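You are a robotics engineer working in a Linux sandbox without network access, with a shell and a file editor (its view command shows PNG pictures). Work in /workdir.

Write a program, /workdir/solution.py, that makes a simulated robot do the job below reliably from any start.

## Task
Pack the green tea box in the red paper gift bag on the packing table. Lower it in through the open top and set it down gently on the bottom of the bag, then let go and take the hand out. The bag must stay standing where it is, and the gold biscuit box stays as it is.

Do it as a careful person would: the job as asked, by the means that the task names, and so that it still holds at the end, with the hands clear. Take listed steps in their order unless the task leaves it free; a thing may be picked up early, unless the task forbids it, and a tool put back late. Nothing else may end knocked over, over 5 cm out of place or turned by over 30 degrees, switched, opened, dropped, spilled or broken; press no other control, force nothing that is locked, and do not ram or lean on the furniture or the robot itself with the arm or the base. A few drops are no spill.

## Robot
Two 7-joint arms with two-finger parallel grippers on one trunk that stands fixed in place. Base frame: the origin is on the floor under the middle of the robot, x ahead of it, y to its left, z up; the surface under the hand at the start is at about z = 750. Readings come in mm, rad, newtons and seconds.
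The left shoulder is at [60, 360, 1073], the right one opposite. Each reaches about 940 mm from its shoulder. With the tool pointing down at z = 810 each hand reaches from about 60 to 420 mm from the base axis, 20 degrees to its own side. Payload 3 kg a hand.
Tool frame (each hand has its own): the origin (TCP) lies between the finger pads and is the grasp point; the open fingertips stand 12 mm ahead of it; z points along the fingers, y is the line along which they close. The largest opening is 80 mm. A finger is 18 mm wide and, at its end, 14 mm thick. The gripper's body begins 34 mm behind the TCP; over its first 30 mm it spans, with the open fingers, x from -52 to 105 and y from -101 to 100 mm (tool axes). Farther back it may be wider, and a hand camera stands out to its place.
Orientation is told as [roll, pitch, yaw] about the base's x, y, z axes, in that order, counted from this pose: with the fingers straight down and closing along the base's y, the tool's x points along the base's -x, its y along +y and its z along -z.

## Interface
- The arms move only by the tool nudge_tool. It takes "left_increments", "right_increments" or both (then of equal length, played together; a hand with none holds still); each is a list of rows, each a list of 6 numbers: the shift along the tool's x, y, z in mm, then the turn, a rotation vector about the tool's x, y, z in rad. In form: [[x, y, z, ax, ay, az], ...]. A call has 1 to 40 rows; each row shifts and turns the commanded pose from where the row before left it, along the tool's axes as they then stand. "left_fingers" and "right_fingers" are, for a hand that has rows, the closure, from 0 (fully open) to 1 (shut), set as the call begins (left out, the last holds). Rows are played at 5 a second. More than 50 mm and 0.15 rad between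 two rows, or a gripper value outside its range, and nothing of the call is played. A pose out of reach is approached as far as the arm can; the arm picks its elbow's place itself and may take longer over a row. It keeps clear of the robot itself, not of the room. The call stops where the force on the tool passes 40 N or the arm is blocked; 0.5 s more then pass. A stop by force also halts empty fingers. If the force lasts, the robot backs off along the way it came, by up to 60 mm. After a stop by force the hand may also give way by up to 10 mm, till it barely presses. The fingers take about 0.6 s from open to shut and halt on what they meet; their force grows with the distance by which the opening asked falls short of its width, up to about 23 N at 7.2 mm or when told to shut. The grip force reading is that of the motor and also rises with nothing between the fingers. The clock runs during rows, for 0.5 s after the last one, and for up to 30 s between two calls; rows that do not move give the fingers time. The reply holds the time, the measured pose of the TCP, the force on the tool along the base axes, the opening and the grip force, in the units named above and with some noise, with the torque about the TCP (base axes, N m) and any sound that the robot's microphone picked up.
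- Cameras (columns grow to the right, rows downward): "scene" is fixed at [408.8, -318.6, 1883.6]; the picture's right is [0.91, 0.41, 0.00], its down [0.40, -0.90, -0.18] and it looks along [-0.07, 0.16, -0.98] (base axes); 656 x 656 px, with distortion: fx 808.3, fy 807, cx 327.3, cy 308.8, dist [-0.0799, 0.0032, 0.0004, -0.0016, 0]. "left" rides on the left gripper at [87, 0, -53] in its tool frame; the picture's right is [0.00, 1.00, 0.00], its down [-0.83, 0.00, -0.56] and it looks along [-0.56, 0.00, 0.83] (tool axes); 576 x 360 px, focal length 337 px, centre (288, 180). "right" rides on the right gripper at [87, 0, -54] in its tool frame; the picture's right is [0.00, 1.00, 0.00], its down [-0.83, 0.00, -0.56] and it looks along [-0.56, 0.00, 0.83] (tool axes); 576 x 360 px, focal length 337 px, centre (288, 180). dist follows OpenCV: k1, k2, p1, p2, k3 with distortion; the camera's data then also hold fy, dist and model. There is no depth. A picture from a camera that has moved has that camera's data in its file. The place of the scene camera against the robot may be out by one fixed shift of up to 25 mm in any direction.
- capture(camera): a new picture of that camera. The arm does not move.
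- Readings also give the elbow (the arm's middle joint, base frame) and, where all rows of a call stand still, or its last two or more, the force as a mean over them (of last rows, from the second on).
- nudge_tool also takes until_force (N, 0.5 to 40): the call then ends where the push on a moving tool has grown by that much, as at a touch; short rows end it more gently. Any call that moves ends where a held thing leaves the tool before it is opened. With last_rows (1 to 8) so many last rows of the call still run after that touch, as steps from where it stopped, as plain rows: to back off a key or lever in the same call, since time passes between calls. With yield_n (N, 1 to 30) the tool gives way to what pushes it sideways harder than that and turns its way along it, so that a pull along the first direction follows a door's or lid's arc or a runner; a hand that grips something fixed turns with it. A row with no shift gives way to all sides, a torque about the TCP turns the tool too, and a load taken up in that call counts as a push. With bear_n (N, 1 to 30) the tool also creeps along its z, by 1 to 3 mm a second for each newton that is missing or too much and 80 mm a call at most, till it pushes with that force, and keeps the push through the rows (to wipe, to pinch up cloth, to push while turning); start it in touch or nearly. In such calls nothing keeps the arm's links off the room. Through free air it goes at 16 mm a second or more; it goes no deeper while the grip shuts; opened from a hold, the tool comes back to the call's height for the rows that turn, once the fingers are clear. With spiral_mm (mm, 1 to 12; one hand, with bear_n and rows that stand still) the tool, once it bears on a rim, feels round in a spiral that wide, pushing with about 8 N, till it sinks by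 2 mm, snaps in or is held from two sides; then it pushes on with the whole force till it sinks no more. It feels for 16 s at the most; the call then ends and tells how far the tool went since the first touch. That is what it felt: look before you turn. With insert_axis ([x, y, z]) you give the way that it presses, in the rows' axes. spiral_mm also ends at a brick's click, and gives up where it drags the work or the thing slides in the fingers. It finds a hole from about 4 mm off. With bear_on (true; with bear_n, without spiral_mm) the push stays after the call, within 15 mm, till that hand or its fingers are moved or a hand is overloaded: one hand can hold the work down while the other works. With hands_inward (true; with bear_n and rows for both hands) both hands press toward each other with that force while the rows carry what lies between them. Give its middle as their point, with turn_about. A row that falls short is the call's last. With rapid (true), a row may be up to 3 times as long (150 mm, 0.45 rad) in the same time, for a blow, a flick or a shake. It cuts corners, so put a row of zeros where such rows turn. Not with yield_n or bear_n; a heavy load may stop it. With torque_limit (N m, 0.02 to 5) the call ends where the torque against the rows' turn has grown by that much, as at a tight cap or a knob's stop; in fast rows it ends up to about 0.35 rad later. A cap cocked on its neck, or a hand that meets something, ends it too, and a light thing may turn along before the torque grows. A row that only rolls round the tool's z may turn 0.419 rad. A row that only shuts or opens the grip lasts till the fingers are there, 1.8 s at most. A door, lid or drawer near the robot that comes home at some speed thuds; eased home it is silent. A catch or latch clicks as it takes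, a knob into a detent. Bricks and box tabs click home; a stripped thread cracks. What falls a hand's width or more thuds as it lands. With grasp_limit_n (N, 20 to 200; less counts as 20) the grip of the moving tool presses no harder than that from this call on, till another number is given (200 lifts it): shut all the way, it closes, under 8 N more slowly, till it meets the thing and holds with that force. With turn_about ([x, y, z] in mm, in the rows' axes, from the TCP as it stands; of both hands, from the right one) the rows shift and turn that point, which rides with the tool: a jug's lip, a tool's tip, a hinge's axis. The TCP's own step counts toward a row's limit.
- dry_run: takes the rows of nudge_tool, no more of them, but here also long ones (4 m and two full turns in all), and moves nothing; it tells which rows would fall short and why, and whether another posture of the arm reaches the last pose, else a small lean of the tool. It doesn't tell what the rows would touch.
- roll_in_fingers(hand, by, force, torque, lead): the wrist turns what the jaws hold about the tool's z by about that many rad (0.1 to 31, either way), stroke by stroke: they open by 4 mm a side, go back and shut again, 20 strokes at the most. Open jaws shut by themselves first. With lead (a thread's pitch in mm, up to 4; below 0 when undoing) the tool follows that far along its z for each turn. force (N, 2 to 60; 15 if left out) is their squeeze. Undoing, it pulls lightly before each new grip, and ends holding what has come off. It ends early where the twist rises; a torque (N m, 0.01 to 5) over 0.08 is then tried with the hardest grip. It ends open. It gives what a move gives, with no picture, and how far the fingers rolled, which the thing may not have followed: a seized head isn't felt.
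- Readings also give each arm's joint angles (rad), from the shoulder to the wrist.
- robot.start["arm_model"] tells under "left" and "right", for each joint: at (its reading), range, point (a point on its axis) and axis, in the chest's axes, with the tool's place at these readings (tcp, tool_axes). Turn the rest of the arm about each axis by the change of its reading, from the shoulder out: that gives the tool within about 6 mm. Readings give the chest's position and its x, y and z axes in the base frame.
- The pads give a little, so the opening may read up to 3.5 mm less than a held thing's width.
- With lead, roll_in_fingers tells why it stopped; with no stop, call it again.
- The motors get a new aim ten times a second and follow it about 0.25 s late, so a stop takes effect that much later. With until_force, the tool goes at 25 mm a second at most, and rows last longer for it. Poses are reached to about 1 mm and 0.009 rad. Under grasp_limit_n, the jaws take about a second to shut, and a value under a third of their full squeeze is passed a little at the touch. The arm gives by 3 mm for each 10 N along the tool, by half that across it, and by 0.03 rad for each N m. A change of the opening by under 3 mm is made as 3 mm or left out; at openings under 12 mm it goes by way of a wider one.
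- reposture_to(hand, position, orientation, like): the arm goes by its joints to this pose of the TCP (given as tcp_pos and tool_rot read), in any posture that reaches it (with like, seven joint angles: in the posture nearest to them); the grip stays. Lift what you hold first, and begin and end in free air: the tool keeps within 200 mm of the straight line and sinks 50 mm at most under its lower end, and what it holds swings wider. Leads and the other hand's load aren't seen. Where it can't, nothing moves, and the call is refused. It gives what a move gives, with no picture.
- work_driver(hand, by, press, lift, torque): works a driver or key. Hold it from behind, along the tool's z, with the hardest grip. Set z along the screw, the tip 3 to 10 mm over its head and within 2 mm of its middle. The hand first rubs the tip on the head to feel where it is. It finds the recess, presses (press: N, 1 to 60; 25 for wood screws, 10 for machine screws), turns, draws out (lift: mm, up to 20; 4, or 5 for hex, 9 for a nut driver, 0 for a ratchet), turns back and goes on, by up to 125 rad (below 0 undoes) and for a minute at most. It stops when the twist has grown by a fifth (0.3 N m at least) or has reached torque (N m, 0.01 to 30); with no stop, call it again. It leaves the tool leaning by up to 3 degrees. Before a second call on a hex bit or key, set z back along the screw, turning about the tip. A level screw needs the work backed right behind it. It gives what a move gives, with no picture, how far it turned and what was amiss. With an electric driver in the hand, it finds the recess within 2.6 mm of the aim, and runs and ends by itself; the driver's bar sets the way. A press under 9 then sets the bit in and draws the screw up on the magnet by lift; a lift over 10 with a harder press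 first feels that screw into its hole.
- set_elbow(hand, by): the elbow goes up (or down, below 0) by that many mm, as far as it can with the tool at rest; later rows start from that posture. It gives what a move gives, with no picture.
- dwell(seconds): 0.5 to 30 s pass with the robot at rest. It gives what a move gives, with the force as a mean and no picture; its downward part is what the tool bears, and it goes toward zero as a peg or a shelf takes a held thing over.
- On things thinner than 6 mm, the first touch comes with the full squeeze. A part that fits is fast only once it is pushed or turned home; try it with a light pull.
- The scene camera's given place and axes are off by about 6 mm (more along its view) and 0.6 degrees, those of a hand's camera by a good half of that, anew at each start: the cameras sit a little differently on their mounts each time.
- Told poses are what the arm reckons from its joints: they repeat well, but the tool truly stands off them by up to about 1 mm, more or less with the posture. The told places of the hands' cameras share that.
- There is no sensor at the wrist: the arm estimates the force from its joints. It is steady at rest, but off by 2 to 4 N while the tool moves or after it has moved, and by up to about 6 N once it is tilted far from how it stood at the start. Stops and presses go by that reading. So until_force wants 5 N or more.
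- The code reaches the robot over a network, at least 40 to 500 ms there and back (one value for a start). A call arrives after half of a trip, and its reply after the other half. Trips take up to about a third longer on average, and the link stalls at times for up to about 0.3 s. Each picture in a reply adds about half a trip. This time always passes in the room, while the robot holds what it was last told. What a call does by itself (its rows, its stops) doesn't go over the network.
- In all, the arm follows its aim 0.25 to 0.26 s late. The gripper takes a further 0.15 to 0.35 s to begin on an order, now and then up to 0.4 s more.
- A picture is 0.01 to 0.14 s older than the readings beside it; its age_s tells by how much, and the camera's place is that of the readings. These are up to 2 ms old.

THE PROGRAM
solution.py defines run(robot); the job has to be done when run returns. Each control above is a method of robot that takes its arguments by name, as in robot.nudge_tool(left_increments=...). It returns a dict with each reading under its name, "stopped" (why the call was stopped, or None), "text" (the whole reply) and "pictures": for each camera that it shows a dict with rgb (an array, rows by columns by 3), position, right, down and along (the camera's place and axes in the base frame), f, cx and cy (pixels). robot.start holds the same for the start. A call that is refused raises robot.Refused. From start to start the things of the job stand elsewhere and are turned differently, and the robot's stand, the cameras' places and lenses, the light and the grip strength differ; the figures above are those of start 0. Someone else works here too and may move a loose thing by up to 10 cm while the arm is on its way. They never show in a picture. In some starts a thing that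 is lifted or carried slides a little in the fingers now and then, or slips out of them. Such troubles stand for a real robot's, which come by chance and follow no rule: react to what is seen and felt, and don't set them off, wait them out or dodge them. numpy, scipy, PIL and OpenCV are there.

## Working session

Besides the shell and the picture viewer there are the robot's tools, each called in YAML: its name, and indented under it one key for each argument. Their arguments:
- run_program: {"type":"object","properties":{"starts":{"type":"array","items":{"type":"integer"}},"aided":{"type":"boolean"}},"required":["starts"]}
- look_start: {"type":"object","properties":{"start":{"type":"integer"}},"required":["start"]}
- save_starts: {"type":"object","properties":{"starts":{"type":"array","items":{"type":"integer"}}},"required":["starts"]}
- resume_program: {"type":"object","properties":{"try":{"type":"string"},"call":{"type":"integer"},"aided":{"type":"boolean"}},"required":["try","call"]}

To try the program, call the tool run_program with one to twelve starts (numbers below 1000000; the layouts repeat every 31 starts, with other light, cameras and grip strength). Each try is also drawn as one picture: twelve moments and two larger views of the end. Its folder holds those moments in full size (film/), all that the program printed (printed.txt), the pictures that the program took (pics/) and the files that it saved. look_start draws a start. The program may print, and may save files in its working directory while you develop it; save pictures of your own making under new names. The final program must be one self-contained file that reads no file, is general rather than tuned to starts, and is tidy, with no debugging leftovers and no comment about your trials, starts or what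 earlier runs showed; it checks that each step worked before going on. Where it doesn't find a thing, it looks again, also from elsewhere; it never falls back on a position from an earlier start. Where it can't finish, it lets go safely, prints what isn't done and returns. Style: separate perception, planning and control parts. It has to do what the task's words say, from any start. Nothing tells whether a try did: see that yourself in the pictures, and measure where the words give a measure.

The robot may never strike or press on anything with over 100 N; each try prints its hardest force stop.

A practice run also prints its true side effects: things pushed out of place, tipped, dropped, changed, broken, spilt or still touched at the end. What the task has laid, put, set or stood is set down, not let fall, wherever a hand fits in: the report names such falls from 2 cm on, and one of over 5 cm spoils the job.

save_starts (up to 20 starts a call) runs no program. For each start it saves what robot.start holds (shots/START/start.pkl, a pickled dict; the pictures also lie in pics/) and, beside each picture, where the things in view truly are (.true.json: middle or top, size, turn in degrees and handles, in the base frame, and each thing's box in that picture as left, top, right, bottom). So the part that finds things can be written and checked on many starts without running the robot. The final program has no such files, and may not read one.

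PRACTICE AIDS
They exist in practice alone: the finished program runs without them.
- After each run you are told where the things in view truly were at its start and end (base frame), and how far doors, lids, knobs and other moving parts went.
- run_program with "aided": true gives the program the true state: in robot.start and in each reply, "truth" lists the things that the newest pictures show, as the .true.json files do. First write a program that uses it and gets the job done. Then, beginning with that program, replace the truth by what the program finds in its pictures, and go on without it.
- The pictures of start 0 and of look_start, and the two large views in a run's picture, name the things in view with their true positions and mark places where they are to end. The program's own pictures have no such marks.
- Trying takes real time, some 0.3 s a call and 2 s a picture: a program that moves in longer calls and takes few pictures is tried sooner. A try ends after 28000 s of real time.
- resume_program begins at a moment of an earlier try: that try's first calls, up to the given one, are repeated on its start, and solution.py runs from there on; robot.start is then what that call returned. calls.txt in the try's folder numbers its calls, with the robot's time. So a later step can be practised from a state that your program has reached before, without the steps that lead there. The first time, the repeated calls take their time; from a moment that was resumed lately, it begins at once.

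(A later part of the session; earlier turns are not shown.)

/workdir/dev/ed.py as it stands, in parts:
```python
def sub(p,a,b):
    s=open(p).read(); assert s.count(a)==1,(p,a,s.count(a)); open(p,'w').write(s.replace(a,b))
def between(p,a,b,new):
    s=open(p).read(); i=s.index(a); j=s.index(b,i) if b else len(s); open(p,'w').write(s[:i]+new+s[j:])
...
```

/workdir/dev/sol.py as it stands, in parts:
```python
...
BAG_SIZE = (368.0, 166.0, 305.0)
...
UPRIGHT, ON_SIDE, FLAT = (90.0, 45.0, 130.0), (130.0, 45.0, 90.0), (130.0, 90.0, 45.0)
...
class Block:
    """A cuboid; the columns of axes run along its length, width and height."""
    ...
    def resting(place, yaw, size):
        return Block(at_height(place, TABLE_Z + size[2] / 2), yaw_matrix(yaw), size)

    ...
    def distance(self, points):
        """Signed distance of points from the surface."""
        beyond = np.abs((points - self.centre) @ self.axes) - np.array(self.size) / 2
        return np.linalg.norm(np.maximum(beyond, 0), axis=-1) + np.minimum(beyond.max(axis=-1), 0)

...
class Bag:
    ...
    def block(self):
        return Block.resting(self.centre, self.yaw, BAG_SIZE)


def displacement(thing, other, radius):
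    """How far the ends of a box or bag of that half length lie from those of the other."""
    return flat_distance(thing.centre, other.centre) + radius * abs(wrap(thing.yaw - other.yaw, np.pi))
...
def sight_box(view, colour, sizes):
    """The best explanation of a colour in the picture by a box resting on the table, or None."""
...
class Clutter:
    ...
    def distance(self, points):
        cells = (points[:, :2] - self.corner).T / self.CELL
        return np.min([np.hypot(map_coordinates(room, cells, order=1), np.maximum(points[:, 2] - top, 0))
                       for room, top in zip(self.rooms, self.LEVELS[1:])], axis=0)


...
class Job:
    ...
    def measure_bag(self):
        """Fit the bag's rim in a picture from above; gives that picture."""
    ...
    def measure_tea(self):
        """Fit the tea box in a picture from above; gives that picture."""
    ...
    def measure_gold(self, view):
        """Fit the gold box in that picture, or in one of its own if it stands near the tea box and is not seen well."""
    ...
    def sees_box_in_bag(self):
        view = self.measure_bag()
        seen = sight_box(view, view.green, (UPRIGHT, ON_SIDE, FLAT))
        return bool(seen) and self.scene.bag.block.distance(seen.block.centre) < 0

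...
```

```bash
cd /workdir; cat src/3_control.py src/4_job.py
```

```text
# ======================================================================================================
# Control
# ======================================================================================================

ROWS_PER_CALL = 40
TOOL_AT_ZERO = np.diag([-1.0, 1.0, -1.0])
GUARD_FORCE, TOUCH_FORCE, DRAG_FORCE = 10.0, 6.0, 17.0

# The longest shift and turn of one row.
EMPTY_PACE, LOADED_PACE, GENTLE_PACE = (40.0, 0.13), (25.0, 0.08), (12.0, 0.06)
TIP_PACE, DRAG_PACE, CAREFUL_PACE, TOUCH_PACE = (5.0, 0.06), (4.0, 0.04), (5.0, 0.03), (1.5, 0.03)


class Setback(Exception):
    """A step did not turn out as it should."""


class Slip(Setback):
    def __init__(self, place):
        super().__init__("the box slipped out of the fingers")
        self.place = place


class Body:
    """Moves the arms and keeps their readings."""

    def __init__(self, robot):
        self.robot, self.readings = robot, robot.start
        chest = Frame(np.array(robot.start["chest position"], float), np.array(robot.start["chest axes"], float).T)
        self.chains = {hand: Chain(hand, robot.start["arm_model"][hand], chest, self.joints(hand), self.tool(hand))
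                       for hand in HANDS}
        self.loads = dict.fromkeys(HANDS)

    def tool(self, hand):
        axes = Rotation.from_euler("xyz", self.readings[f"{hand}_tool_rot"]).as_matrix() @ TOOL_AT_ZERO
        return Frame(np.array(self.readings[f"{hand}_tcp_pos"], float), axes)

    def pose(self, hand):
        return Pose.of(self.tool(hand))

    def opening(self, hand):
        return self.readings[f"{hand}_gripper_width"]

    def joints(self, hand):
        return np.array(self.readings[f"{hand}_joint angles"], float)

    def stance(self, hand):
        return Stance(self.chains[hand], self.pose(hand), self.joints(hand), self.opening(hand), self.loads[hand])

    def grips_box(self, hand):
        return abs(self.opening(hand) - UPRIGHT[1]) < 6.0

    def picture(self, camera):
        return self.robot.capture(camera=camera)["pictures"][camera]

    def command(self, control, **arguments):
        """Gives the reason for a stop, or None."""
        try:
            self.readings = control(**arguments)
        except self.robot.Refused as refusal:
            raise Setback(f"a move was refused ({refusal})") from refusal
        for holder in HANDS:
            if self.loads[holder] and not self.grips_box(holder):
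                self.loads[holder] = None
                raise Slip(self.tool(holder).point)
        return self.readings["stopped"]

    def nudge(self, hand, rows, **options):
        return self.command(self.robot.nudge_tool, **{f"{hand}_increments": rows}, **options)

    def assume(self, stance):
        """Change to that posture of the arm; the hand ends where it is."""
        hand = stance.chain.hand
        if np.abs(stance.joints - self.joints(hand)).max() > 0.1:
            stopped = self.command(self.robot.reposture_to, hand=hand, like=stance.joints.tolist(),
                                   position=self.readings[f"{hand}_tcp_pos"], orientation=self.readings[f"{hand}_tool_rot"])
            if stopped:
                raise Setback(f"the {hand} arm did not change its posture ({stopped})")

    def play(self, hand, waypoints, pace, **options):
        """Go along the waypoints; gives why the hand did not get to their end, or None."""
        poses = [self.pose(hand)]
        for waypoint in waypoints:
            poses += poses[-1].steps_to(waypoint, *pace)
        for first in range(0, len(poses) - 1, ROWS_PER_CALL):
            part = poses[first:first + ROWS_PER_CALL + 1]
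            rows = [[*map(float, (b.point - a.point) @ a.axes), *map(float, turn_vector(a.axes.T @ b.axes))]
                    for a, b in zip(part, part[1:])]
            stopped = self.nudge(hand, rows, **options)
            if stopped:
                return stopped
            tool = self.tool(hand)
            if np.linalg.norm(tool.point - part[-1].point) > 10 or np.linalg.norm(turn_vector(tool.axes.T @ part[-1].axes)) > 0.05:
                return "the arm fell short"
        return None

    def move(self, hand, waypoints, pace=None, **options):
        stopped = self.play(hand, waypoints, pace or (LOADED_PACE if self.loads[hand] else EMPTY_PACE), **options)
        if stopped:
            raise Setback(f"a move of the {hand} hand ended early ({stopped})")

    def feel_along(self, hand, waypoints):
        self.move(hand, waypoints, CAREFUL_PACE, until_force=GUARD_FORCE)

    def back_off(self, hand, distance):
        self.move(hand, [self.pose(hand).backed(distance)], LOADED_PACE)

    def set_fingers(self, hand, opening):
        self.loads[hand] = None
        for _ in range(3):
            if abs(self.opening(hand) - opening) < 2.0:
                return
            self.nudge(hand, [[0.0] * 6] * 4, **{f"{hand}_fingers": 1 - opening / FULL_OPENING})
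        raise Setback("the fingers did not open")

    def take(self, hand, load):
        self.nudge(hand, [[0.0] * 6] * 5, **{f"{hand}_fingers": 1.0})
        if not self.grips_box(hand):
            raise Setback("the fingers did not close on the box")
        self.loads[hand] = load

    def touch_down(self, hand, slack):
        """Lower the load until it stands at the table's height; it may have slid down in the fingers by slack."""
        resting, height = resting_pose(self.pose(hand), self.loads[hand]), np.inf
        for _ in range(4):
            stopped = self.play(hand, [resting.shifted(-6 * UP)], TOUCH_PACE, until_force=TOUCH_FORCE)
            before, height = height, self.tool(hand).point[2] - resting.point[2]
            if height < 3.0 or (height < slack and before - height < 2.0):
                return
        raise Setback(f"the box did not come to stand ({stopped})")


# ======================================================================================================
# The job
# ======================================================================================================

MOST_STEPS, MOST_SETBACKS = 12, 7
SEARCH_PLACES = [np.array([x, y, TABLE_Z]) for x in (500.0, 800.0) for y in (0.0, 350.0, -350.0, 650.0)]
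ALL_ROUND = np.pi / 2 * np.arange(4)


class Job:
    def __init__(self, robot):
        self.body, self.scene = Body(robot), Scene()
        self.mounts = dict.fromkeys(("scene", *HANDS), np.zeros(6))
        self.uncalibrated = set(HANDS)
        self.hands = list(HANDS)        # in the order of preference
        self.packers = []               # those that reach into the bag
        self.table_views = []           # by the free hands since the last setback
        self.taken_from = None
        self.note_roughly([self.view(camera, picture) for camera, picture in robot.start["pictures"].items()])

    # ---- Looking ----

    def view(self, camera, picture=None):
        view = View(picture or self.body.picture(camera), camera in HANDS, self.mounts[camera])
        if camera in self.uncalibrated and self.body.opening(camera) > FULL_OPENING - 2:
            mount = fit_mount(view.mounted(np.zeros(6)), self.body.tool(camera), self.body.opening(camera))
            if mount is not None:
                self.mounts[camera] = view.mount = mount
                self.uncalibrated.remove(camera)
        if camera in HANDS and not self.body.loads[camera]:
            self.table_views.append(view)
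        return view

    def note_roughly(self, views):
        """Fill in what is not known from the best of these pictures."""
        if not self.scene.bag:
            score, bag = max(map(guess_bag, views), key=lambda guess: guess[0])
            self.scene.bag = bag if score > 0.22 else None
        if not self.scene.tea:
            self.scene.tea = best_box([sight_box(view, view.green, (UPRIGHT, ON_SIDE, FLAT)) for view in views], 0.45)
        if not self.scene.gold:
            self.scene.gold = best_box([sight_box(view, view.gold, (UPRIGHT,)) for view in views], 0.6)

    def look_at(self, target, headings, distance):
        """A picture from above, by a free hand if one gets there; None if neither does."""
        stances = sorted(self.stances(), key=lambda stance: bool(stance.load))
        motion = plan_look(stances, target, headings, distance, self.scene.everything)
        if not motion:
            return None
        self.travel(motion)
        return self.view(motion.hand)

    def search(self, name):
        """Look about until the bag or the tea box is known roughly."""
        if not getattr(self.scene, name):
            self.note_roughly([self.view(camera) for camera in ("scene", *HANDS)])
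        for place in SEARCH_PLACES:
            if getattr(self.scene, name):
                return
            view = self.look_at(place, (0.0, np.pi), 600.0)
            self.note_roughly([view] * bool(view) + [self.view("scene")])
        if not getattr(self.scene, name):
            raise Setback(f"the {name} was not found")

    def measure_bag(self):
        """Fit the bag's rim in a picture from above; gives that picture."""
        for distance in (310.0, 310.0, 340.0, 280.0):
            self.search("bag")
            guess = self.scene.bag
            self.choose_hands()
            view = self.look_at(guess.centre, guess.yaw + ALL_ROUND[1::2], distance)
            if not view:
                continue
            score, rough = guess_bag(view)
            fit = fit_rim(view, rough)
            if fit.match > 0.6 and fit.length > 600 and fit.ends > 60:
                self.scene.bag = fit.bag
                return view
            self.scene.bag = rough if score > 0.22 else None
        raise Setback("the bag's rim could not be made out")

    def measure_tea(self):
        """Fit the tea box in a picture from above; gives that picture."""
        for distance in (400.0, 400.0, 450.0, 370.0):
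            self.search("tea")
            guess = self.scene.tea
            view = self.look_at(guess.centre + guess.size[2] / 2 * UP, guess.yaw + ALL_ROUND, distance)
            if not view:
                continue
            seen = sight_box(view, view.green, (UPRIGHT, ON_SIDE, FLAT))
            self.scene.tea = best_box([seen], 0.45)
            if seen and seen.whole and seen.match > 0.7 and flat_distance(seen.block.centre, guess.centre) < 50:
                return view
        raise Setback("the tea box could not be made out")

    def measure_gold(self, view):
        """Fit the gold box in that picture, or in one of its own if it stands near the tea box and is not seen well."""
        def fits_in(view):
            seen = view and sight_box(view, view.gold, (UPRIGHT,))
            if seen and seen.match > 0.7 and (seen.whole or not self.scene.gold):
                self.scene.gold = seen.block
                return seen.whole
            return False

        if not fits_in(view) and self.scene.gold and flat_distance(self.scene.gold.centre, self.scene.tea.centre) < 250:
            fits_in(self.look_at(self.scene.gold.centre + UPRIGHT[2] / 2 * UP, self.scene.gold.yaw + ALL_ROUND, 400.0))

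    def sees_box_in_bag(self):
        view = self.measure_bag()
        seen = sight_box(view, view.green, (UPRIGHT, ON_SIDE, FLAT))
        return bool(seen) and self.scene.bag.block.distance(seen.block.centre) < 0

    def check_load(self, hand):
        """See how the box sits in the fingers now; gives the picture."""
        view = self.view(hand)
        load = sight_held_box(view, self.body.tool(hand), self.body.loads[hand])
        if load:
            self.body.loads[hand] = load
        return view, bool(load)

    # ---- Moving ----

    def stances(self):
        """How the arms stand, and then the other postures that a free arm could change to."""
        present = [self.body.stance(hand) for hand in self.hands]
        others = [repostured(stance, swivel) for stance in present for swivel in (0.0, 0.5, -0.5) if not stance.load]
        return present + [stance for stance in others if stance]

    def choose_hands(self):
        """Prefer an arm that can pack, and of those the one nearer to its work."""
        self.packers = packing_hands(self.stances(), self.scene)
        things = [thing.centre for thing in (self.scene.bag, self.scene.tea) if thing]
        self.hands.sort(key=lambda hand: (hand not in self.packers,
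                                          max(flat_distance(self.body.chains[hand].shoulder, thing) for thing in things)))

    def make_room(self, *motions):
        """Take the other arm out of the way of these motions, if it is in it."""
        hand = motions[0].hand
        idle = self.body.stance(HANDS[1 - HANDS.index(hand)])
        swept = np.vstack([motion.spheres for motion in motions])
        if gap_between(idle.spheres, swept) < 35.0:
            motion = plan_giving_way(idle, self.body.stance(hand), swept, self.scene.everything)
            if not motion:
                raise Setback("the other arm can't get out of the way")
            self.body.move(motion.hand, motion.waypoints)

    def travel(self, motion, *then, pace=None):
        self.make_room(motion, *then)
        self.body.assume(motion.start)
        self.body.move(motion.hand, motion.waypoints, pace)

    def come_close(self, approach, *then):
        """Bring the open hand over the tea box and see that it is still where it was; gives the box."""
        self.body.set_fingers(approach.hand, approach.start.opening)
        self.travel(approach, *then)
        view = self.view(approach.hand)
        seen = refit_box(view, view.green, self.scene.tea, (40, 20, 12, 8))
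        if seen.match < 0.6 or displacement(seen.block, self.scene.tea, 45.0) > 10:
            raise Setback("the tea box has moved")
        return seen.block

    def pick_up(self, pick, *then):
        """Close the fingers on the tea box; gives the hand."""
        body, hand = self.body, pick.approach.hand
        self.scene.tea = self.come_close(pick.approach, pick.descent, *then)
        pose = pick.grip.on(self.scene.tea)
        try:
            body.feel_along(hand, [pose.backed(STAND_OFF - 10), pose])
            expected = self.scene.tea.seen_from(body.tool(hand))
            between = sight_held_box(self.view(hand), body.tool(hand), expected)
            if not between or np.linalg.norm(between.centre - expected.centre) > 7:
                raise Setback("the tea box is not between the fingers")
            body.take(hand, replace(between, centre=between.centre * [1, 0, 1]))
        except Setback:
            body.set_fingers(hand, pick.grip.opening)
            body.move(hand, [pose.backed(STAND_OFF)], GENTLE_PACE)
            raise
        self.taken_from = body.pose(hand)
        return hand

    def carry_to(self, hand, pose):
        """Take the held box to just above the table, level, with the hand at that place."""
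        stance = self.body.stance(hand)
        pose = replace(pose, lean=level_lean(pose, stance.load))
        motion = first_of(plan_put(stance, pose, self.scene.bystanders, margin, floor)
                          for margins in MARGINS for floor in FLOORS for margin in margins)
        if not motion:
            raise Setback("there is no room to put the box down")
        self.travel(motion, pace=GENTLE_PACE)

    def put_down(self, hand, pose):
        """Stand the held box on the table with the hand at that place, and draw the hand back."""
        body = self.body
        self.carry_to(hand, pose)
        self.check_load(hand)
        if abs(level_lean(body.pose(hand), body.loads[hand]) - body.pose(hand).lean) > np.radians(4):
            self.carry_to(hand, body.pose(hand))
        self.let_go(hand, 12.0)
        body.back_off(hand, STAND_OFF)

    def let_go(self, hand, slack):
        self.body.touch_down(hand, slack)
        self.scene.tea = as_resting(self.body.loads[hand].carried_by(self.body.tool(hand)))
        self.body.set_fingers(hand, RELEASE_OPENING)

    def hover_over_bag(self, hand):
        """Carry the held box over the bag's mouth, following the bag if it has been moved; gives the way in."""
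        body = self.body
        for _ in range(3):
            packing = plan_packing(body.stance(hand), self.scene)
            if not packing:
                raise Setback("the hand can't get into the bag from here")
            self.travel(packing.carry, packing.descent)
            view, load_seen = self.check_load(hand)
            fit = fit_rim(view, self.scene.bag, (20, 12, 6, 4))
            if fit.match > 0.6 and displacement(fit.bag, self.scene.bag, 100.0) < 10:
                lean = level_lean(packing.descent.end.pose, body.loads[hand])
                if not load_seen or abs(lean - PACKING_LEAN) > np.radians(6):
                    raise Setback("the box has shifted in the fingers")
                return packing.entry.waypoints(self.scene.bag, lean)
            self.measure_bag()
        raise Setback("the bag is not where it was measured")

    # ---- Steps ----

    def pack(self, step):
        """Take the box, lower it to the bottom of the bag, let go and take the hand out."""
        body, hand = self.body, self.pick_up(step.pick, step.lift)
        body.move(hand, step.lift.waypoints[:1], GENTLE_PACE)
        body.move(hand, step.lift.waypoints[1:])
        way_in = self.hover_over_bag(hand)
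        way_in.append(resting_pose(way_in[-1], body.loads[hand]).shifted(20 * UP))
        try:
            body.feel_along(hand, way_in)
            self.let_go(hand, 18.0)
        finally:
            height = body.pose(hand).point[2]
            body.move(hand, [pose for pose in reversed(way_in) if pose.point[2] > height], (8.0, 0.03))

    def move(self, step):
        self.put_down(self.pick_up(step.pick), step.pose)

    def begin_stroke(self, step):
        """Bring the fingertips over the box; gives the hand and its way, fitted to where the box is seen from there."""
        seen = self.come_close(step.approach, step.stroke)
        return step.stroke.hand, [pose.going_with(self.scene.tea, seen) for pose in step.stroke.waypoints]

    def tip(self, step):
        hand, way = self.begin_stroke(step)
        self.body.feel_along(hand, way[:1])
        self.body.move(hand, way[1:], TIP_PACE)
        self.scene.tea = step.after

    def drag(self, step):
        body, (hand, way) = self.body, self.begin_stroke(step)
        body.feel_along(hand, [way[0].backed(20.0)])
        if not body.play(hand, [way[0].backed(-8.0)], TOUCH_PACE, until_force=TOUCH_FORCE):
            raise Setback("the fingertips did not meet the box")
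        body.move(hand, way[1:-1], DRAG_PACE, bear_n=DRAG_FORCE)
        body.move(hand, way[-1:], GENTLE_PACE)
        self.scene.tea = step.after

    def choose_step(self):
        """Measure the boxes and plan; if nothing can be done, see more of the table round the tea box and plan again."""
        self.measure_gold(self.measure_tea())
        for round_about in ((), ALL_ROUND):
            for bearing in round_about:
                self.look_at(self.scene.tea.centre + 180 * direction(bearing), ALL_ROUND, 450.0)
            self.scene.clutter = Clutter(self.table_views, self.scene.tea)
            self.choose_hands()
            step = self.packers and StepPlanner(self.stances(), self.packers).next_step(self.scene)
            if step:
                return step
        raise Setback("no arm finds a way to take the box into the bag")

    def clear_hands(self):
        """Stand a held box down where it came from, open the fingers and take the hands up."""
        for hand in HANDS:
            if self.body.loads[hand]:
                self.put_down(hand, self.taken_from)
            self.body.set_fingers(hand, max(self.body.opening(hand), RELEASE_OPENING))
            stance = self.body.stance(hand)
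            lift = lowest(stance.spheres[:len(HAND_SPHERES)]) < RIM_Z and plan_lift(stance, self.scene.everything)
            if lift:
                self.travel(lift)

    # ---- The whole ----

    def run(self):
        steps, setbacks, bag_unsure = 0, [], True
        while steps <= MOST_STEPS and len(setbacks) < MOST_SETBACKS:
            try:
                self.clear_hands()
                if bag_unsure and self.sees_box_in_bag():
                    print("The tea box is in the bag.")
                    return
                step = self.choose_step()
                {Pack: self.pack, Move: self.move, Tip: self.tip, Drag: self.drag}[type(step)](step)
                steps, bag_unsure = steps + 1, isinstance(step, Pack)
            except Setback as setback:
                print(f"Setback: {setback}.")
                setbacks, bag_unsure, self.table_views = setbacks + [setback], True, []
                if isinstance(setback, Slip):
                    self.scene.tea = Block.resting(setback.place, 0.0, UPRIGHT)
        self.give_up()

    def give_up(self):
        try:
            self.clear_hands()
        except Setback as setback:
            print(f"The hands could not be cleared: {setback}.")
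        print("Not done: the tea box is not packed in the bag.")


def run(robot):
    Job(robot).run()
```

```bash
cd /workdir; cat dev/fake.py dev/par.sh dev/t_why.py dev/tail.py dev/lg.sh dev/build.sh dev/ed.py dev/tail_drag.py dev/tail_flat.py dev/tail_slip.py
```

```text
"""Kinematic stand-in for the robot: perception replaced by truth."""
import sys,pickle,json,time,os; sys.path.insert(0,'dev')
import sol
from sol import *
from t_start import truth
np.set_printoptions(suppress=True,linewidth=200,precision=0)
def layout(i):
    f=f'dev/lay_{i}.pkl'
    if not os.path.exists(f):
        d=pickle.load(open(f'shots/{i}/start.pkl','rb')); tea,bc,by=truth(i); S=[]
        for c in ('scene','left','right'):
            v=View(d['pictures'][c],c!='scene',np.zeros(6)); S.append(sight_box(v,v.gold,(UPRIGHT,)))
        gold=best_box(S,0.4)
        known={2:(650,-203),3:(738,230),4:(730,-70),5:(559,230),6:(784,-70),7:(528,330),8:(547,-20),9:(650,-55),10:(650,400),11:(584,-120),12:(539,-70)}
        if i in known: gold=Block.resting(known[i],np.pi/2,UPRIGHT)
        if direction(by+np.pi/2)@bc<0: by+=np.pi
        d=dict(d,pictures={})
        pickle.dump((d,bc,by,tea['centre'],np.radians(tea['yaw']),gold.centre,gold.yaw),open(f,'wb'))
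    d,bc,by,tc,ty,gc,gy=pickle.load(open(f,'rb'))
    return d,Scene(Bag(at_height(bc,RIM_Z),by),Block.resting(tc,ty,UPRIGHT),Block.resting(gc,gy,UPRIGHT))
for _i in range(40): layout(_i)
class World: pass
W=World()
class FakeView:
    def __init__(s,*a): s.green='g'; s.gold='o'
    def mounted(s,m): return s
class FakeClutter(Clutter):
    def __init__(s,views,tea):
        g=level_grid(s.CELL,TABLE_Z); p=g.reshape(-1,3); q=(p-W.origin)@W.axes; s.corner,s.rooms=g[0,0,:2],[]
        for lv in s.LEVELS[:-1]-TABLE_Z:
            bare=(q[:,0]>-300)&(q[:,0]<520)&(q[:,1]<790)&(q[:,1]>-490)&(np.linalg.norm(p-tea.centre,axis=1)<380)
            for b in W.others:
                if b.size[2]+15>lv: bare&=b.distance(p+UP)>6
            bare&=(W.bag.block.distance(p+UP)>25)&(W.gold.distance(p+UP)>15)
            bare|=tea.distance(p)<20
            s.rooms.append(s.CELL*cv2.distanceTransform(bare.reshape(g.shape[:2]).astype(np.uint8),cv2.DIST_L2,5))
sol.View=FakeView; sol.Clutter=FakeClutter; sol.fit_mount=lambda *a:np.zeros(6)
sol.guess_bag=lambda v:(1.0,W.bag); sol.fit_rim=lambda *a:RimFit(W.bag,1,1000,200)
sol.sight_box=lambda v,c,s:Sighting(W.tea if c=='g' else W.gold,1.0,True)
sol.refit_box=lambda *a:Sighting(W.tea,1.0,True); sol.sight_held_box=lambda v,t,e:e
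class Robot:
    class Refused(Exception): pass
    def __init__(s,d):
        s.start=dict(d,pictures={'scene':{1:1}}); s.r=dict(d); s.b=Body(s); s.held=None; s.rows=0; s.heldrows=0
    def capture(s,camera): return {'pictures':{camera:{1:1}}}
    def reposture_to(s,hand,like,position,orientation):
        OUT.append(f"rep{np.abs(np.array(like)-s.r[hand+'_joint angles']).max():.1f}"); s.r=dict(s.r,stopped=None); s.r[hand+'_joint angles']=like; return s.r
    def nudge_tool(s,**k):
        h='left' if 'left_increments' in k else 'right'; s.b.readings=s.r; T=s.b.tool(h); q=s.b.joints(h); ch=copy(s.b.chains[h]); ch.low=ch.low-0.1; ch.high=ch.high+0.1
        r=dict(s.r,stopped=None)
        if h+'_fingers' in k:
            w=80*(1-k[h+'_fingers'])
            if w<40: w=44; s.held=(h,W.tea.seen_from(T))
            elif s.held and s.held[0]==h: W.tea=as_resting(s.held[1].carried_by(T)); s.held=None
            r[h+'_gripper_width']=w
        for row in k[h+'_increments']:
            N=Frame(T.point+T.axes@row[:3],T.axes@turn_matrix(row[3:])); q2=ch.track(q,N)
            if q2 is None or np.any((q2<ch.low)|(q2>ch.high)): print('   short'); break
            T,q=N,q2; s.rows+=1
            if s.held and s.held[0]==h:
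                z=s.held[1].carried_by(T).corners[:,2].min()
                if z<TABLE_Z+1 and k.get('until_force'): r['stopped']='touch'; break
        if k.get('until_force')==TOUCH_FORCE and not s.held: r['stopped']='touch'
        r[h+'_tcp_pos']=T.point; r[h+'_tool_rot']=Rotation.from_matrix(T.axes@TOOL_AT_ZERO).as_euler('xyz'); r[h+'_joint angles']=q
        s.r=r; return r
def show(b): return f"{b.centre[:2]} y{np.degrees(wrap(b.yaw,np.pi)):.0f} h{b.size[2]:.0f}"
class J(Job):
    def choose_step(s):
        t=time.time(); st=super().choose_step(); t=time.time()-t
        if isinstance(st,(Tip,Drag)): OUT.append(f"{type(st).__name__} {st.stroke.hand[0]} g{gap_to(st.stroke.spheres,s.scene.bystanders):.0f} {t:.0f}s"+(f" ln{np.degrees(st.stroke.end.pose.lean):.0f} {show(st.after)}" if isinstance(st,Drag) else ''))
        else:
            g=st.pick.grip; o=f"{type(st).__name__} {st.pick.approach.hand[0]} ln{np.degrees(g.lean):.0f} o{g.offset:.0f} w{g.opening:.0f} g{gap_to(st.pick.descent.spheres,s.scene.bystanders):.0f} {t:.0f}s"
            OUT.append(o)
        return st
    def tip(s,st): super().tip(st); W.tea=st.after
    def drag(s,st): super().drag(st); W.tea=st.after
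    def travel(s,m,*then,pace=None):
        if m.start.load and pace: OUT.append(f"(up{max(x.load.carried_by(x.pose).corners[:,2].min() for x in m.stances)-750:.0f} d{flat_distance(m.start.pose.point,m.end.pose.point):.0f})")
        super().travel(m,*then,pace=pace)
OUT=[]; sol.MOST_SETBACKS=1
def run_case(i,seed=None,size=None):
    d,sc=layout(i%31); d=dict(layout(i)[0]); W.bag,W.tea,W.gold=sc.bag,sc.tea,sc.gold
    W.axes=yaw_matrix(np.round((sc.bag.yaw+np.pi/2)/(np.pi/4))*np.pi/4); W.origin=at_height(sc.bag.centre,TABLE_Z)-(50 if i%31 in (8,24) else 0)*W.axes[:,0]
    W.others=[Block.resting(W.origin+W.axes@[x,y,0],azimuth(W.axes[:,0])+a,sz) for x,y,a,sz in ((5,615,0,(45,45,78)),(-30,485,1.5,(140,16,16)),(30,730,0,(140,110,20)),(170,715,0,(80,130,2)))]
    if seed is not None:
        rng=np.random.default_rng(seed*100+i)
        while True:
            base=sc.tea.centre+(size!=UPRIGHT)*max(rng.uniform(-0.7,0.9),0)*(sc.bag.point(0,-60,0)-sc.tea.centre)
            r=rng.uniform(20,100 if size==UPRIGHT else 160); t=Block.resting(base+r*direction(rng.uniform(0,7)),rng.uniform(0,7),size)
            if gap_to(edge_spheres(t),[W.bag.block,W.gold,*W.others])>0 and -300<((t.corners-W.origin)@W.axes)[:,0].min(): W.tea=t; break
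    OUT.clear(); first=show(W.tea); sol.print=lambda *a:OUT.append(str(a[0])); t=time.time()
    J(Robot(d)).run()
    print(f"{i:2d} {first}:",' | '.join(OUT).replace('The tea box is in the bag.','OK'),f'{time.time()-t:.0f}s',flush=True)
if __name__=='__main__':
    a=sys.argv[1:]; ids=[int(x) for x in a[0].split(',')] if ',' in a[0] else range(*map(int,a[0].split('-')))
    for i in ids:
        run_case(i,*((int(a[1]),{'u':UPRIGHT,'s':ON_SIDE,'f':FLAT}[a[2]]) if len(a)>1 else ()))
#!/bin/bash
# par.sh A M B args : two halves in parallel
cd /workdir; export OMP_NUM_THREADS=1 OPENBLAS_NUM_THREADS=1
a=$1; m=$2; b=$3; shift 3
timeout 560 python3 dev/fake.py $a-$m "$@" > /tmp/a.txt 2>&1 &
timeout 560 python3 dev/fake.py $m-$b "$@" > /tmp/b.txt 2>&1; wait; cat /tmp/a.txt /tmp/b.txt | cut -c1-330
import sys; sys.path.insert(0,'dev')
import fake
from fake import *
from collections import Counter
class J2(J):
    def choose_step(s):
        try: return super().choose_step()
        except Setback: pass
        sc=s.scene; P=StepPlanner(s.stances(),s.packers); box=sc.tea; print(show(box),s.packers)
        pr=list(P.presses(sc,6)); print(' presses',[(a.hand[0],round(np.degrees(wrap(p.heading))),round(np.degrees(p.lean))) for a,p in pr])
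        G=list(P.drag_goals(sc)); print(' places',len(P.free_places(sc,FLAT,P.stances)),'goals',len(G),[show(g) for g in G[:6]])
        room_at = lambda block: gap_to(edge_spheres(block), sc.bystanders)
        R=[Block.resting(p,y,FLAT) for p in P.free_places(sc,FLAT,P.stances) for y in np.radians([0,30,60,90,120,150])]
        R=[r for r in R if P.is_ready(replace(sc,tea=r))]; print(' ready',len(R),[show(r) for r in R[:8]])
        raise KeyError
fake.J=J2
for i in map(int,sys.argv[1:]):
    try: run_case(i,1,FLAT)
    except KeyError: print(i,OUT)


# ---------------- development tail ----------------
import pickle as _pickle, time as _time
np.set_printoptions(suppress=True, linewidth=200, precision=1)
_PICS = []
import builtins as _bi
_LOG = open("log.txt", "w")
def print(*a):
    _bi.print(*a, file=_LOG, flush=True)
    if not str(a[0]).startswith(" "): _bi.print(*a)
def _truth(reply):
    t = reply.get("truth")
    if not t: return ""
    out = []
    for x in (t["things"] if isinstance(t, dict) else t):
        if x["name"] == "tea box": out.append(f"tea {x.get('centre')} y{x.get('yaw')} t{x.get('tilt')}")
        if x["name"] == "red gift bag": out.append(f"bag {np.mean(x['corners'], axis=0) if 'corners' in x else x.get('centre')} top {x.get('top_z')}")
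    return " TRUE " + "; ".join(out)
_nudge = Body.nudge
def nudge(self, hand, rows, **o):
    try: return _nudge(self, hand, rows, **o)
    finally:
        r = self.readings; p = self.pose(hand)
        print(f"  t{r['time']:.0f} {hand[0]} {len(rows)}r {p.point} hd{np.degrees(wrap(p.heading)):.0f} ln{np.degrees(p.lean):.0f} w{r[hand+'_gripper_width']} F{r[hand+'_wrist_force']} q{np.round(r[hand+'_joint angles'],2).tolist()}", (r['stopped'] or '')[:110], ('TEXT ' + r['text'][:300].replace('\n', ' | ')) if any(k in r['text'] for k in ('short', 'reach', 'sound', 'heard', 'thud', 'block')) else '')
Body.nudge = nudge
def picture(self, camera):
    r = self.robot.capture(camera=camera); p = dict(r["pictures"][camera])
    print(f"  pic{len(_PICS)} {camera}{_truth(r)}")
    _PICS.append(dict(p, cam=camera, state={k: v for k, v in self.readings.items() if k not in ('pictures', 'text', 'truth')}, truth=r.get("truth")))
    return p
Body.picture = picture
def _log(name, show):
    f = globals()[name]
    def g(*a, **k):
        r = f(*a, **k); print(f"    {name}:", show(r, *a)); return r
    globals()[name] = g
_b = lambda b: f"{b.centre} y{np.degrees(wrap(b.yaw, np.pi)):.1f}"
_log("fit_rim", lambda r, *a: f"{_b(r.bag)} m{r.match:.2f} len{r.length:.0f} ends{r.ends:.0f}")
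_log("sight_box", lambda r, v, c, s: r and f"{'tea' if len(s) > 1 else 'gold'} {_b(r.block)} m{r.match:.2f} {r.whole}")
_log("sight_held_box", lambda r, v, t, e: r and f"d{r.centre - e.centre} swing{np.degrees(turn_vector(r.axes @ e.axes.T)[1]):.1f}")
_log("fit_mount", lambda r, *a: r if r is None else r[:3])
_log("plan_giving_way", lambda r, *a: r and r.end.pose.point)
_refit = refit_box
def refit_box(v, c, g, *a):
    r = _refit(v, c, g, *a)
    if a: print(f"    refit: {_b(r.block)} m{r.match:.2f}")
    return r
_hover = Job.hover_over_bag
def hover(self, hand):
    p = plan_packing(self.body.stance(hand), self.scene)
    if p: print(f"    entry side {p.entry.side} tw{np.degrees(p.entry.twist):.0f} ease{np.degrees(p.entry.ease):.0f} rim{p.rim_gap:.1f} q{np.round(p.descent.end.joints, 2).tolist()}")
    return _hover(self, hand)
Job.hover_over_bag = hover
_choose = Job.choose_step
def choose(self):
    st = _choose(self)
    if isinstance(st, (Tip, Drag)): print(f"{type(st).__name__} {st.stroke.hand[0]} gap{gap_to(st.stroke.spheres, self.scene.bystanders):.0f} ln{np.degrees(st.stroke.end.pose.lean):.0f} {_b(self.scene.tea)} to {_b(st.after)}")
    else:
        g = st.pick.grip
        print(f"{type(st).__name__} h{self.scene.tea.size[2]:.0f} {st.pick.approach.hand[0]} ln{np.degrees(g.lean):.0f} o{g.offset:.0f} w{g.opening:.0f} gap{gap_to(st.pick.descent.spheres, self.scene.bystanders):.0f}" + (f" to {st.pose.point[:2]}" if isinstance(st, Move) else ""))
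    return st
Job.choose_step = choose
_assume = Body.assume
def assume(self, st):
    h = st.chain.hand; q = self.joints(h); _assume(self, st)
    if np.abs(st.joints - q).max() > 0.1: print(f"  reposture {h} {np.round(q, 2).tolist()} -> {np.round(self.joints(h), 2).tolist()} asked {np.round(st.joints, 2).tolist()} t{self.readings['time']}")
Body.assume = assume
def run(robot):
    try: Job(robot).run()
    finally: _pickle.dump(_PICS, open("pics.pkl", "wb"))
#!/bin/bash
# compact log view
sed -e 's/ q\[[^]]*\]//' -e 's/; bag \[[^]]*\] top [0-9.]*//' -e 's/the force on the tool changed by as much as was asked.*/TOUCH/' runs/$1/log.txt | cut -c1-${2:-230} | grep -v 'fit_mount\|sight_box: None'
#!/bin/bash
cd /workdir; cat src/[0-9]_*.py > dev/sol.py; cp dev/sol.py solution.py
if [ -n "$1" ]; then cat dev/$1 >> solution.py; fi
def sub(p,a,b):
    s=open(p).read(); assert s.count(a)==1,(p,a,s.count(a)); open(p,'w').write(s.replace(a,b))
def between(p,a,b,new):
    s=open(p).read(); i=s.index(a); j=s.index(b,i) if b else len(s); open(p,'w').write(s[:i]+new+s[j:])
H,V,P,C,J='src/0_head.py','src/1_perception.py','src/2_planning.py','src/3_control.py','src/4_job.py'


np.set_printoptions(suppress=True, linewidth=200, precision=1)
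def _tea(robot):
    for cam in ("left", "scene"):
        t = robot.capture(camera=cam).get("truth"); t = t["things"] if isinstance(t, dict) else t
        for x in t:
            if x["name"] == "tea box": return Block.resting(x['centre'], np.radians(x['yaw'] + 90), FLAT), x['centre'][2]
def run(robot):
    body = Body(robot); hand = "left"
    body.move("right", [Pose(np.array([380, -430, 1326.]), np.radians(150), 0.0)])
    A, B = np.array([520, 85, 750.]), np.array([440, 5, 750.])
    box, z = _tea(robot); first = True
    for k, (lean, press, speed, turn) in enumerate(((15, 15, 4, 0), (15, 15, 4, 40), (15, 15, 4, -40), (15, 20, 4, 40), (15, 20, 4, -40), (28, 15, 4, 30), (28, 15, 4, -30), (8, 15, 4, 40), (8, 15, 4, -40), (15, 15, 7, 0), (15, 15, 7, 0), (0, 18, 3, 30))):
        goal = Block.resting(max((A, B), key=lambda p: flat_distance(p, box.centre)), box.yaw + np.radians(turn), FLAT)
        h0 = box.yaw + np.pi / 2; h0 = np.radians(150) + wrap(h0 - np.radians(150), np.pi); h0 = wrap(h0)
        ln = np.radians(lean); low = 12 * np.cos(ln) + 9 * abs(np.sin(ln))
        p0 = Pose(at_height(box.centre, 795 + low), h0, ln)
        p1 = Pose(at_height(goal.centre, 795 + low), h0 + np.radians(turn), ln)
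        body.set_fingers(hand, 80)
        if first: body.move(hand, plan_travel(body.stance(hand), p0.shifted(15 * UP), []).waypoints); first = False
        else: body.move(hand, [p0.shifted(60 * UP), p0.shifted(15 * UP)], GENTLE_PACE)
        s = body.play(hand, [p0.shifted(-8 * UP)], TOUCH_PACE, until_force=6.0); t0 = body.readings["time"]
        s2 = body.play(hand, [p1.raised_to(body.pose(hand).point[2])], (speed, 0.06), bear_n=press); F2 = body.readings[hand + "_wrist_force"]
        txt = body.readings["text"]; t1 = body.readings["time"]; gone = body.pose(hand).point - p0.point
        body.move(hand, [body.pose(hand).shifted(80 * UP)], GENTLE_PACE)
        box, z = _tea(robot)
        print((lean, press, speed, turn), F2, (s2 or "")[:50], f"{t1 - t0:.1f}s gone", gone, "miss", (box.centre - goal.centre)[:2], f"{np.degrees(wrap(box.yaw - goal.yaw, np.pi)):.0f}", z)

np.set_printoptions(suppress=True, linewidth=200, precision=1)
def _tea(r):
    t = r.get("truth"); t = t["things"] if isinstance(t, dict) else t
    return [(x['centre'], x['yaw'], x['tilt'], x['foot_top_z']) for x in t if x["name"] == "tea box"]
def run(robot):
    job = Job(robot); body = job.body; hand = "left"
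    job.scene = Scene(Bag(np.array([501, -400, RIM_Z]), np.radians(-93)), None, Block.resting((645, -205), np.pi/2, UPRIGHT))
    body.nudge(hand, [[0.0]*6]*4, left_fingers=0.0)
    out = np.radians(219); first = True; home = np.array([520, 0, 750.])
    R0, PRESS = 9, 7
    for du, dl, dyaw, dz in ((0,0,0,0), (3.5,0,0,0), (-4,0,0,0), (0,6,4,0), (0,-8,-4,0), (0,0,0,2), (0,0,0,-2), (-6,0,0,0), (6,0,0,0)):
        t = _tea(body.readings)[0]
        if t[3][1] > 800: print("not flat"); break
        out += wrap(np.radians(t[1]) - out, np.pi); o = out + np.radians(dyaw)
        u = direction(o); pivot = at_height(t[0], TABLE_Z + dz) + (50 + du) * u + dl * direction(o + np.pi/2)
        tip = np.array([0, -40.0, 12.0]); h = 45 - 80 * np.sin(np.radians(R0))
        def at(th, du, dz, roll):
            a = np.arctan2(h, 90) + np.radians(th); r = np.hypot(h, 90)
            p = Pose(pivot + (du - r * np.cos(a)) * u + (dz + r * np.sin(a)) * UP, o + np.pi / 2, 0.0, np.radians(roll)); return p.shifted(-p.axes @ tip)
        if first: body.move("right", [Pose(np.array([440, -480, 1326.]), np.radians(-60), 0.0)]); job.travel(plan_travel(body.stance(hand), at(0, -13, 5, -R0), [])); first = False
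        else: body.move(hand, [at(0, -13, 90, -R0), at(0, -13, 5, -R0)], (15, .08))
        way = [at(0, 0, 5, -R0), at(0, 0, -PRESS, -R0), at(0, 0, -PRESS, -R0)]
        way += [at(th, 0, dz, roll) for th, dz, roll in ((12,-7,3),(24,-7,15),(36,-4,27),(48,-1,35),(60,0,36),(72,2,36),(86,6,36))]
        r = body.play(hand, way, (5.0, 0.06)); F = body.readings[hand + "_wrist_force"]; mid = _tea(body.readings)
        p = body.pose(hand); body.move(hand, [replace(p.shifted(45 * UP - 15 * u), roll=0.2)], (10.0, 0.08))
        t = _tea(body.readings)[0]; print((du, dl, dyaw, dz), r, F, mid, "->", t, f"moved {(t[0] - pivot) @ u:.0f}")
        if t[3][1] > 800:
            out += wrap(np.radians(t[1]) - out, np.pi); u = direction(out)
            g = Pose(at_height(t[0], 828), out + np.pi / 2, 0.0)
            body.move(hand, [g.shifted(70 * UP), g], (15, .08)); body.nudge(hand, [[0.0]*6]*5, left_fingers=1.0)
            out = np.radians(180); u = direction(out); e = home + 45 * u
            def lay(r): return Pose(e + (22.5*np.cos(r) - 78*np.sin(r)) * u + (1 + 22.5*np.sin(r) + 78*np.cos(r)) * UP, out + np.pi/2, 0.0, -r)
            body.move(hand, [g.shifted(3*UP), lay(0), lay(.3), lay(.62)], (10, .08)); body.nudge(hand, [[0.0]*6]*5, left_fingers=0.0)
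            body.move(hand, [body.pose(hand).backed(70)], (10.0, 0.03))


# ---------------- development tail ----------------
import pickle as _pickle, time as _time
np.set_printoptions(suppress=True, linewidth=200, precision=1)
_PICS = []
import builtins as _bi
_LOG = open("log.txt", "w")
def print(*a):
    _bi.print(*a, file=_LOG, flush=True)
    if not str(a[0]).startswith(" "): _bi.print(*a)
def _truth(reply):
    t = reply.get("truth")
    if not t: return ""
    out = []
    for x in (t["things"] if isinstance(t, dict) else t):
        if x["name"] == "tea box": out.append(f"tea {x.get('centre')} y{x.get('yaw')} t{x.get('tilt')}")
        if x["name"] == "red gift bag": out.append(f"bag {np.mean(x['corners'], axis=0) if 'corners' in x else x.get('centre')} top {x.get('top_z')}")
    return " TRUE " + "; ".join(out)
_nudge = Body.nudge
def nudge(self, hand, rows, **o):
    try: return _nudge(self, hand, rows, **o)
    finally:
        r = self.readings; p = self.pose(hand)
        print(f"  t{r['time']:.0f} {hand[0]} {len(rows)}r {p.point} hd{np.degrees(wrap(p.heading)):.0f} ln{np.degrees(p.lean):.0f} w{r[hand+'_gripper_width']} F{r[hand+'_wrist_force']} q{np.round(r[hand+'_joint angles'],2).tolist()}", (r['stopped'] or '')[:110], ('TEXT ' + r['text'][:300].replace('\n', ' | ')) if any(k in r['text'] for k in ('short', 'reach', 'sound', 'heard', 'thud', 'block')) else '')
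Body.nudge = nudge
def picture(self, camera):
    r = self.robot.capture(camera=camera); p = dict(r["pictures"][camera])
    print(f"  pic{len(_PICS)} {camera}{_truth(r)}")
    _PICS.append(dict(p, cam=camera, state={k: v for k, v in self.readings.items() if k not in ('pictures', 'text', 'truth')}, truth=r.get("truth")))
    return p
Body.picture = picture
def _log(name, show):
    f = globals()[name]
    def g(*a, **k):
        r = f(*a, **k); print(f"    {name}:", show(r, *a)); return r
    globals()[name] = g
_b = lambda b: f"{b.centre} y{np.degrees(wrap(b.yaw, np.pi)):.1f}"
_log("fit_rim", lambda r, *a: f"{_b(r.bag)} m{r.match:.2f} len{r.length:.0f} ends{r.ends:.0f}")
_log("sight_box", lambda r, v, c, s: r and f"{'tea' if len(s) > 1 else 'gold'} {_b(r.block)} m{r.match:.2f} {r.whole}")
_log("sight_held_box", lambda r, v, t, e: r and f"d{r.centre - e.centre} swing{np.degrees(turn_vector(r.axes @ e.axes.T)[1]):.1f}")
_log("fit_mount", lambda r, *a: r if r is None else r[:3])
_log("plan_giving_way", lambda r, *a: r and r.end.pose.point)
_refit = refit_box
def refit_box(v, c, g, *a):
    r = _refit(v, c, g, *a)
    if a: print(f"    refit: {_b(r.block)} m{r.match:.2f}")
    return r
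_pack = Job.pack
def pack(self, hand):
    p = plan_packing(self.body.stance(hand), self.scene)
    if p: print(f"    entry side {p.entry.side} tw{np.degrees(p.entry.twist):.0f} ease{np.degrees(p.entry.ease):.0f} rim{p.rim_gap:.1f} q{np.round(p.descent.end.joints, 2).tolist()}")
    return _pack(self, hand)
Job.pack = pack
def run(robot):
    try: Job(robot).run()
    finally: _pickle.dump(_PICS, open("pics.pkl", "wb"))

def _tea(r):
    t = r.get("truth"); t = t["things"] if isinstance(t, dict) else t
    return next((x for x in t or [] if x["name"] == "tea box"), None)
def run(robot):
    job = Job(robot); body = job.body
    job.measure_bag()
    for k in range(5):
        job.measure_boxes()
        if job.scene.tea.size != UPRIGHT: break
        st = body.stance(job.hands[0]); hand = st.chain.hand
        lean, off, depth = GRIP
        pick = next(filter(None, (plan_pick(st, Grip(job.scene.tea.yaw + f, np.radians(lean), off, depth, 66.0), job.scene, 1.0) for f in (0, np.pi))), None)
        if not pick: print("nopick"); break
        job.make_room(pick.approach, pick.descent, pick.lift)
        body.set_fingers(hand, 66.0); body.move(hand, pick.approach.waypoints + pick.descent.waypoints)
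        job.view(hand)
        body.take(hand, job.scene.tea.seen_from(body.tool(hand)))
        p0 = body.pose(hand); out = [f"F{body.readings[hand+'_grip_force']}"]
        try:
            for z in [*range(0, 60, 20), *range(60, 331, 45), 250, 150, 50, 10]:
                body.move(hand, [p0.shifted(z * UP)]); t = _tea(body.readings)
                d = np.array(t["centre"]) - body.pose(hand).point
                out.append(f"{z}:u{d @ direction(p0.heading):.0f},h{d[2]:.0f},t{t['tilt']}")
            body.touch_down(hand)
        except Setback as s: out.append(str(s))
        print("L", " ".join(out))
        body.set_fingers(hand, 66.0); body.move(hand, [body.pose(hand).backed(80)])
GRIP = (0, 0, 27)
```

```bash
cd /workdir; cp -r src dev/src_v4; cat > /tmp/e.py <<'EOF'
import sys; sys.path.insert(0,'dev')
from ed import *
sub(H,'''        return Block.resting(self.centre, self.yaw, BAG_SIZE)
''','''        return Block.resting(self.centre, self.yaw, BAG_SIZE)

    def holds(self, box):
        return self.block.distance(box.centre) < -20.0
''')
between(J,'    def sees_box_in_bag(self):','    def check_load','''    def survey(self, with_bag):
        """Measure the things anew; gives whether the tea box is seen in the bag."""
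        if with_bag:
            view = self.measure_bag()
            seen = sight_box(view, view.green, (UPRIGHT, ON_SIDE, FLAT))
            if seen and self.scene.bag.holds(seen.block):
                return True
        view = self.measure_tea()
        if self.scene.bag.holds(self.scene.tea):
            return True
        self.measure_gold(view)
        return False

''')
sub(J,'''        """Measure the boxes and plan; if nothing can be done, see more of the table round the tea box and plan again."""
        self.measure_gold(self.measure_tea())
''','''        """Plan; if nothing can be done, see more of the table round the tea box and plan again."""
''')
sub(J,"if bag_unsure and self.sees_box_in_bag():","if self.survey(bag_unsure):")
EOF
python3 /tmp/e.py; bash dev/build.sh tail.py; python3 dev/fake.py 0-2
```

```text
 0 [333. -70.] y-90 h130: Pack r ln22 o28 w70 g32 3s | OK 9s
 1 [813. 361.] y45 h130: rep0.6 | Pack l ln22 o28 w70 g39 3s | OK 9s
```

run_program:
  starts: [20,32]
  aided: true

```text
start 20: the program ran to its end; ended at 95 s after 28 calls; force stops 0; side effects: none; picture: runs/038_start20/film.png
truly, at the start (base frame, mm): tea box middle [319.0, -120.0, 815.0], turned -90.0 degrees; red gift bag middle [501.0, -400.0, 883.0]; red cord middle [437.0, -396.0, 1009.0]
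truly, at the end (base frame, mm): tea box middle [488.0, -344.0, 816.0], turned 172.0 degrees; red gift bag middle [501.0, -400.0, 883.0]; red cord middle [437.0, -397.0, 1009.0]
Pack h130 r ln22 o28 w70 gap43
The tea box is in the bag.

start 32: the program ran to its end; ended at 295 s after 86 calls; force stops 0; side effects: none; picture: runs/038_start32/film.png
truly, at the start (base frame, mm): tea box middle [813.0, 361.0, 815.0], turned -135.0 degrees; red gift bag middle [743.0, 35.0, 883.0]; red cord middle [700.0, 83.0, 1009.0]
truly, at the end (base frame, mm): tea box middle [696.0, 10.0, 816.0], turned -43.0 degrees; red gift bag middle [744.0, 34.0, 883.0]; red cord middle [701.0, 82.0, 1009.0]
Pack h130 l ln22 o28 w70 gap40
Setback: the box slipped out of the fingers.
Pack h130 l ln22 o28 w70 gap38
Setback: the box slipped out of the fingers.
Pack h130 l ln22 o28 w70 gap39
Setback: the box slipped out of the fingers.
Move h90 l ln35 o-45 w70 gap11 to [728.4 322.9]
Pack h130 l ln22 o28 w70 gap24
The tea box is in the bag.
```

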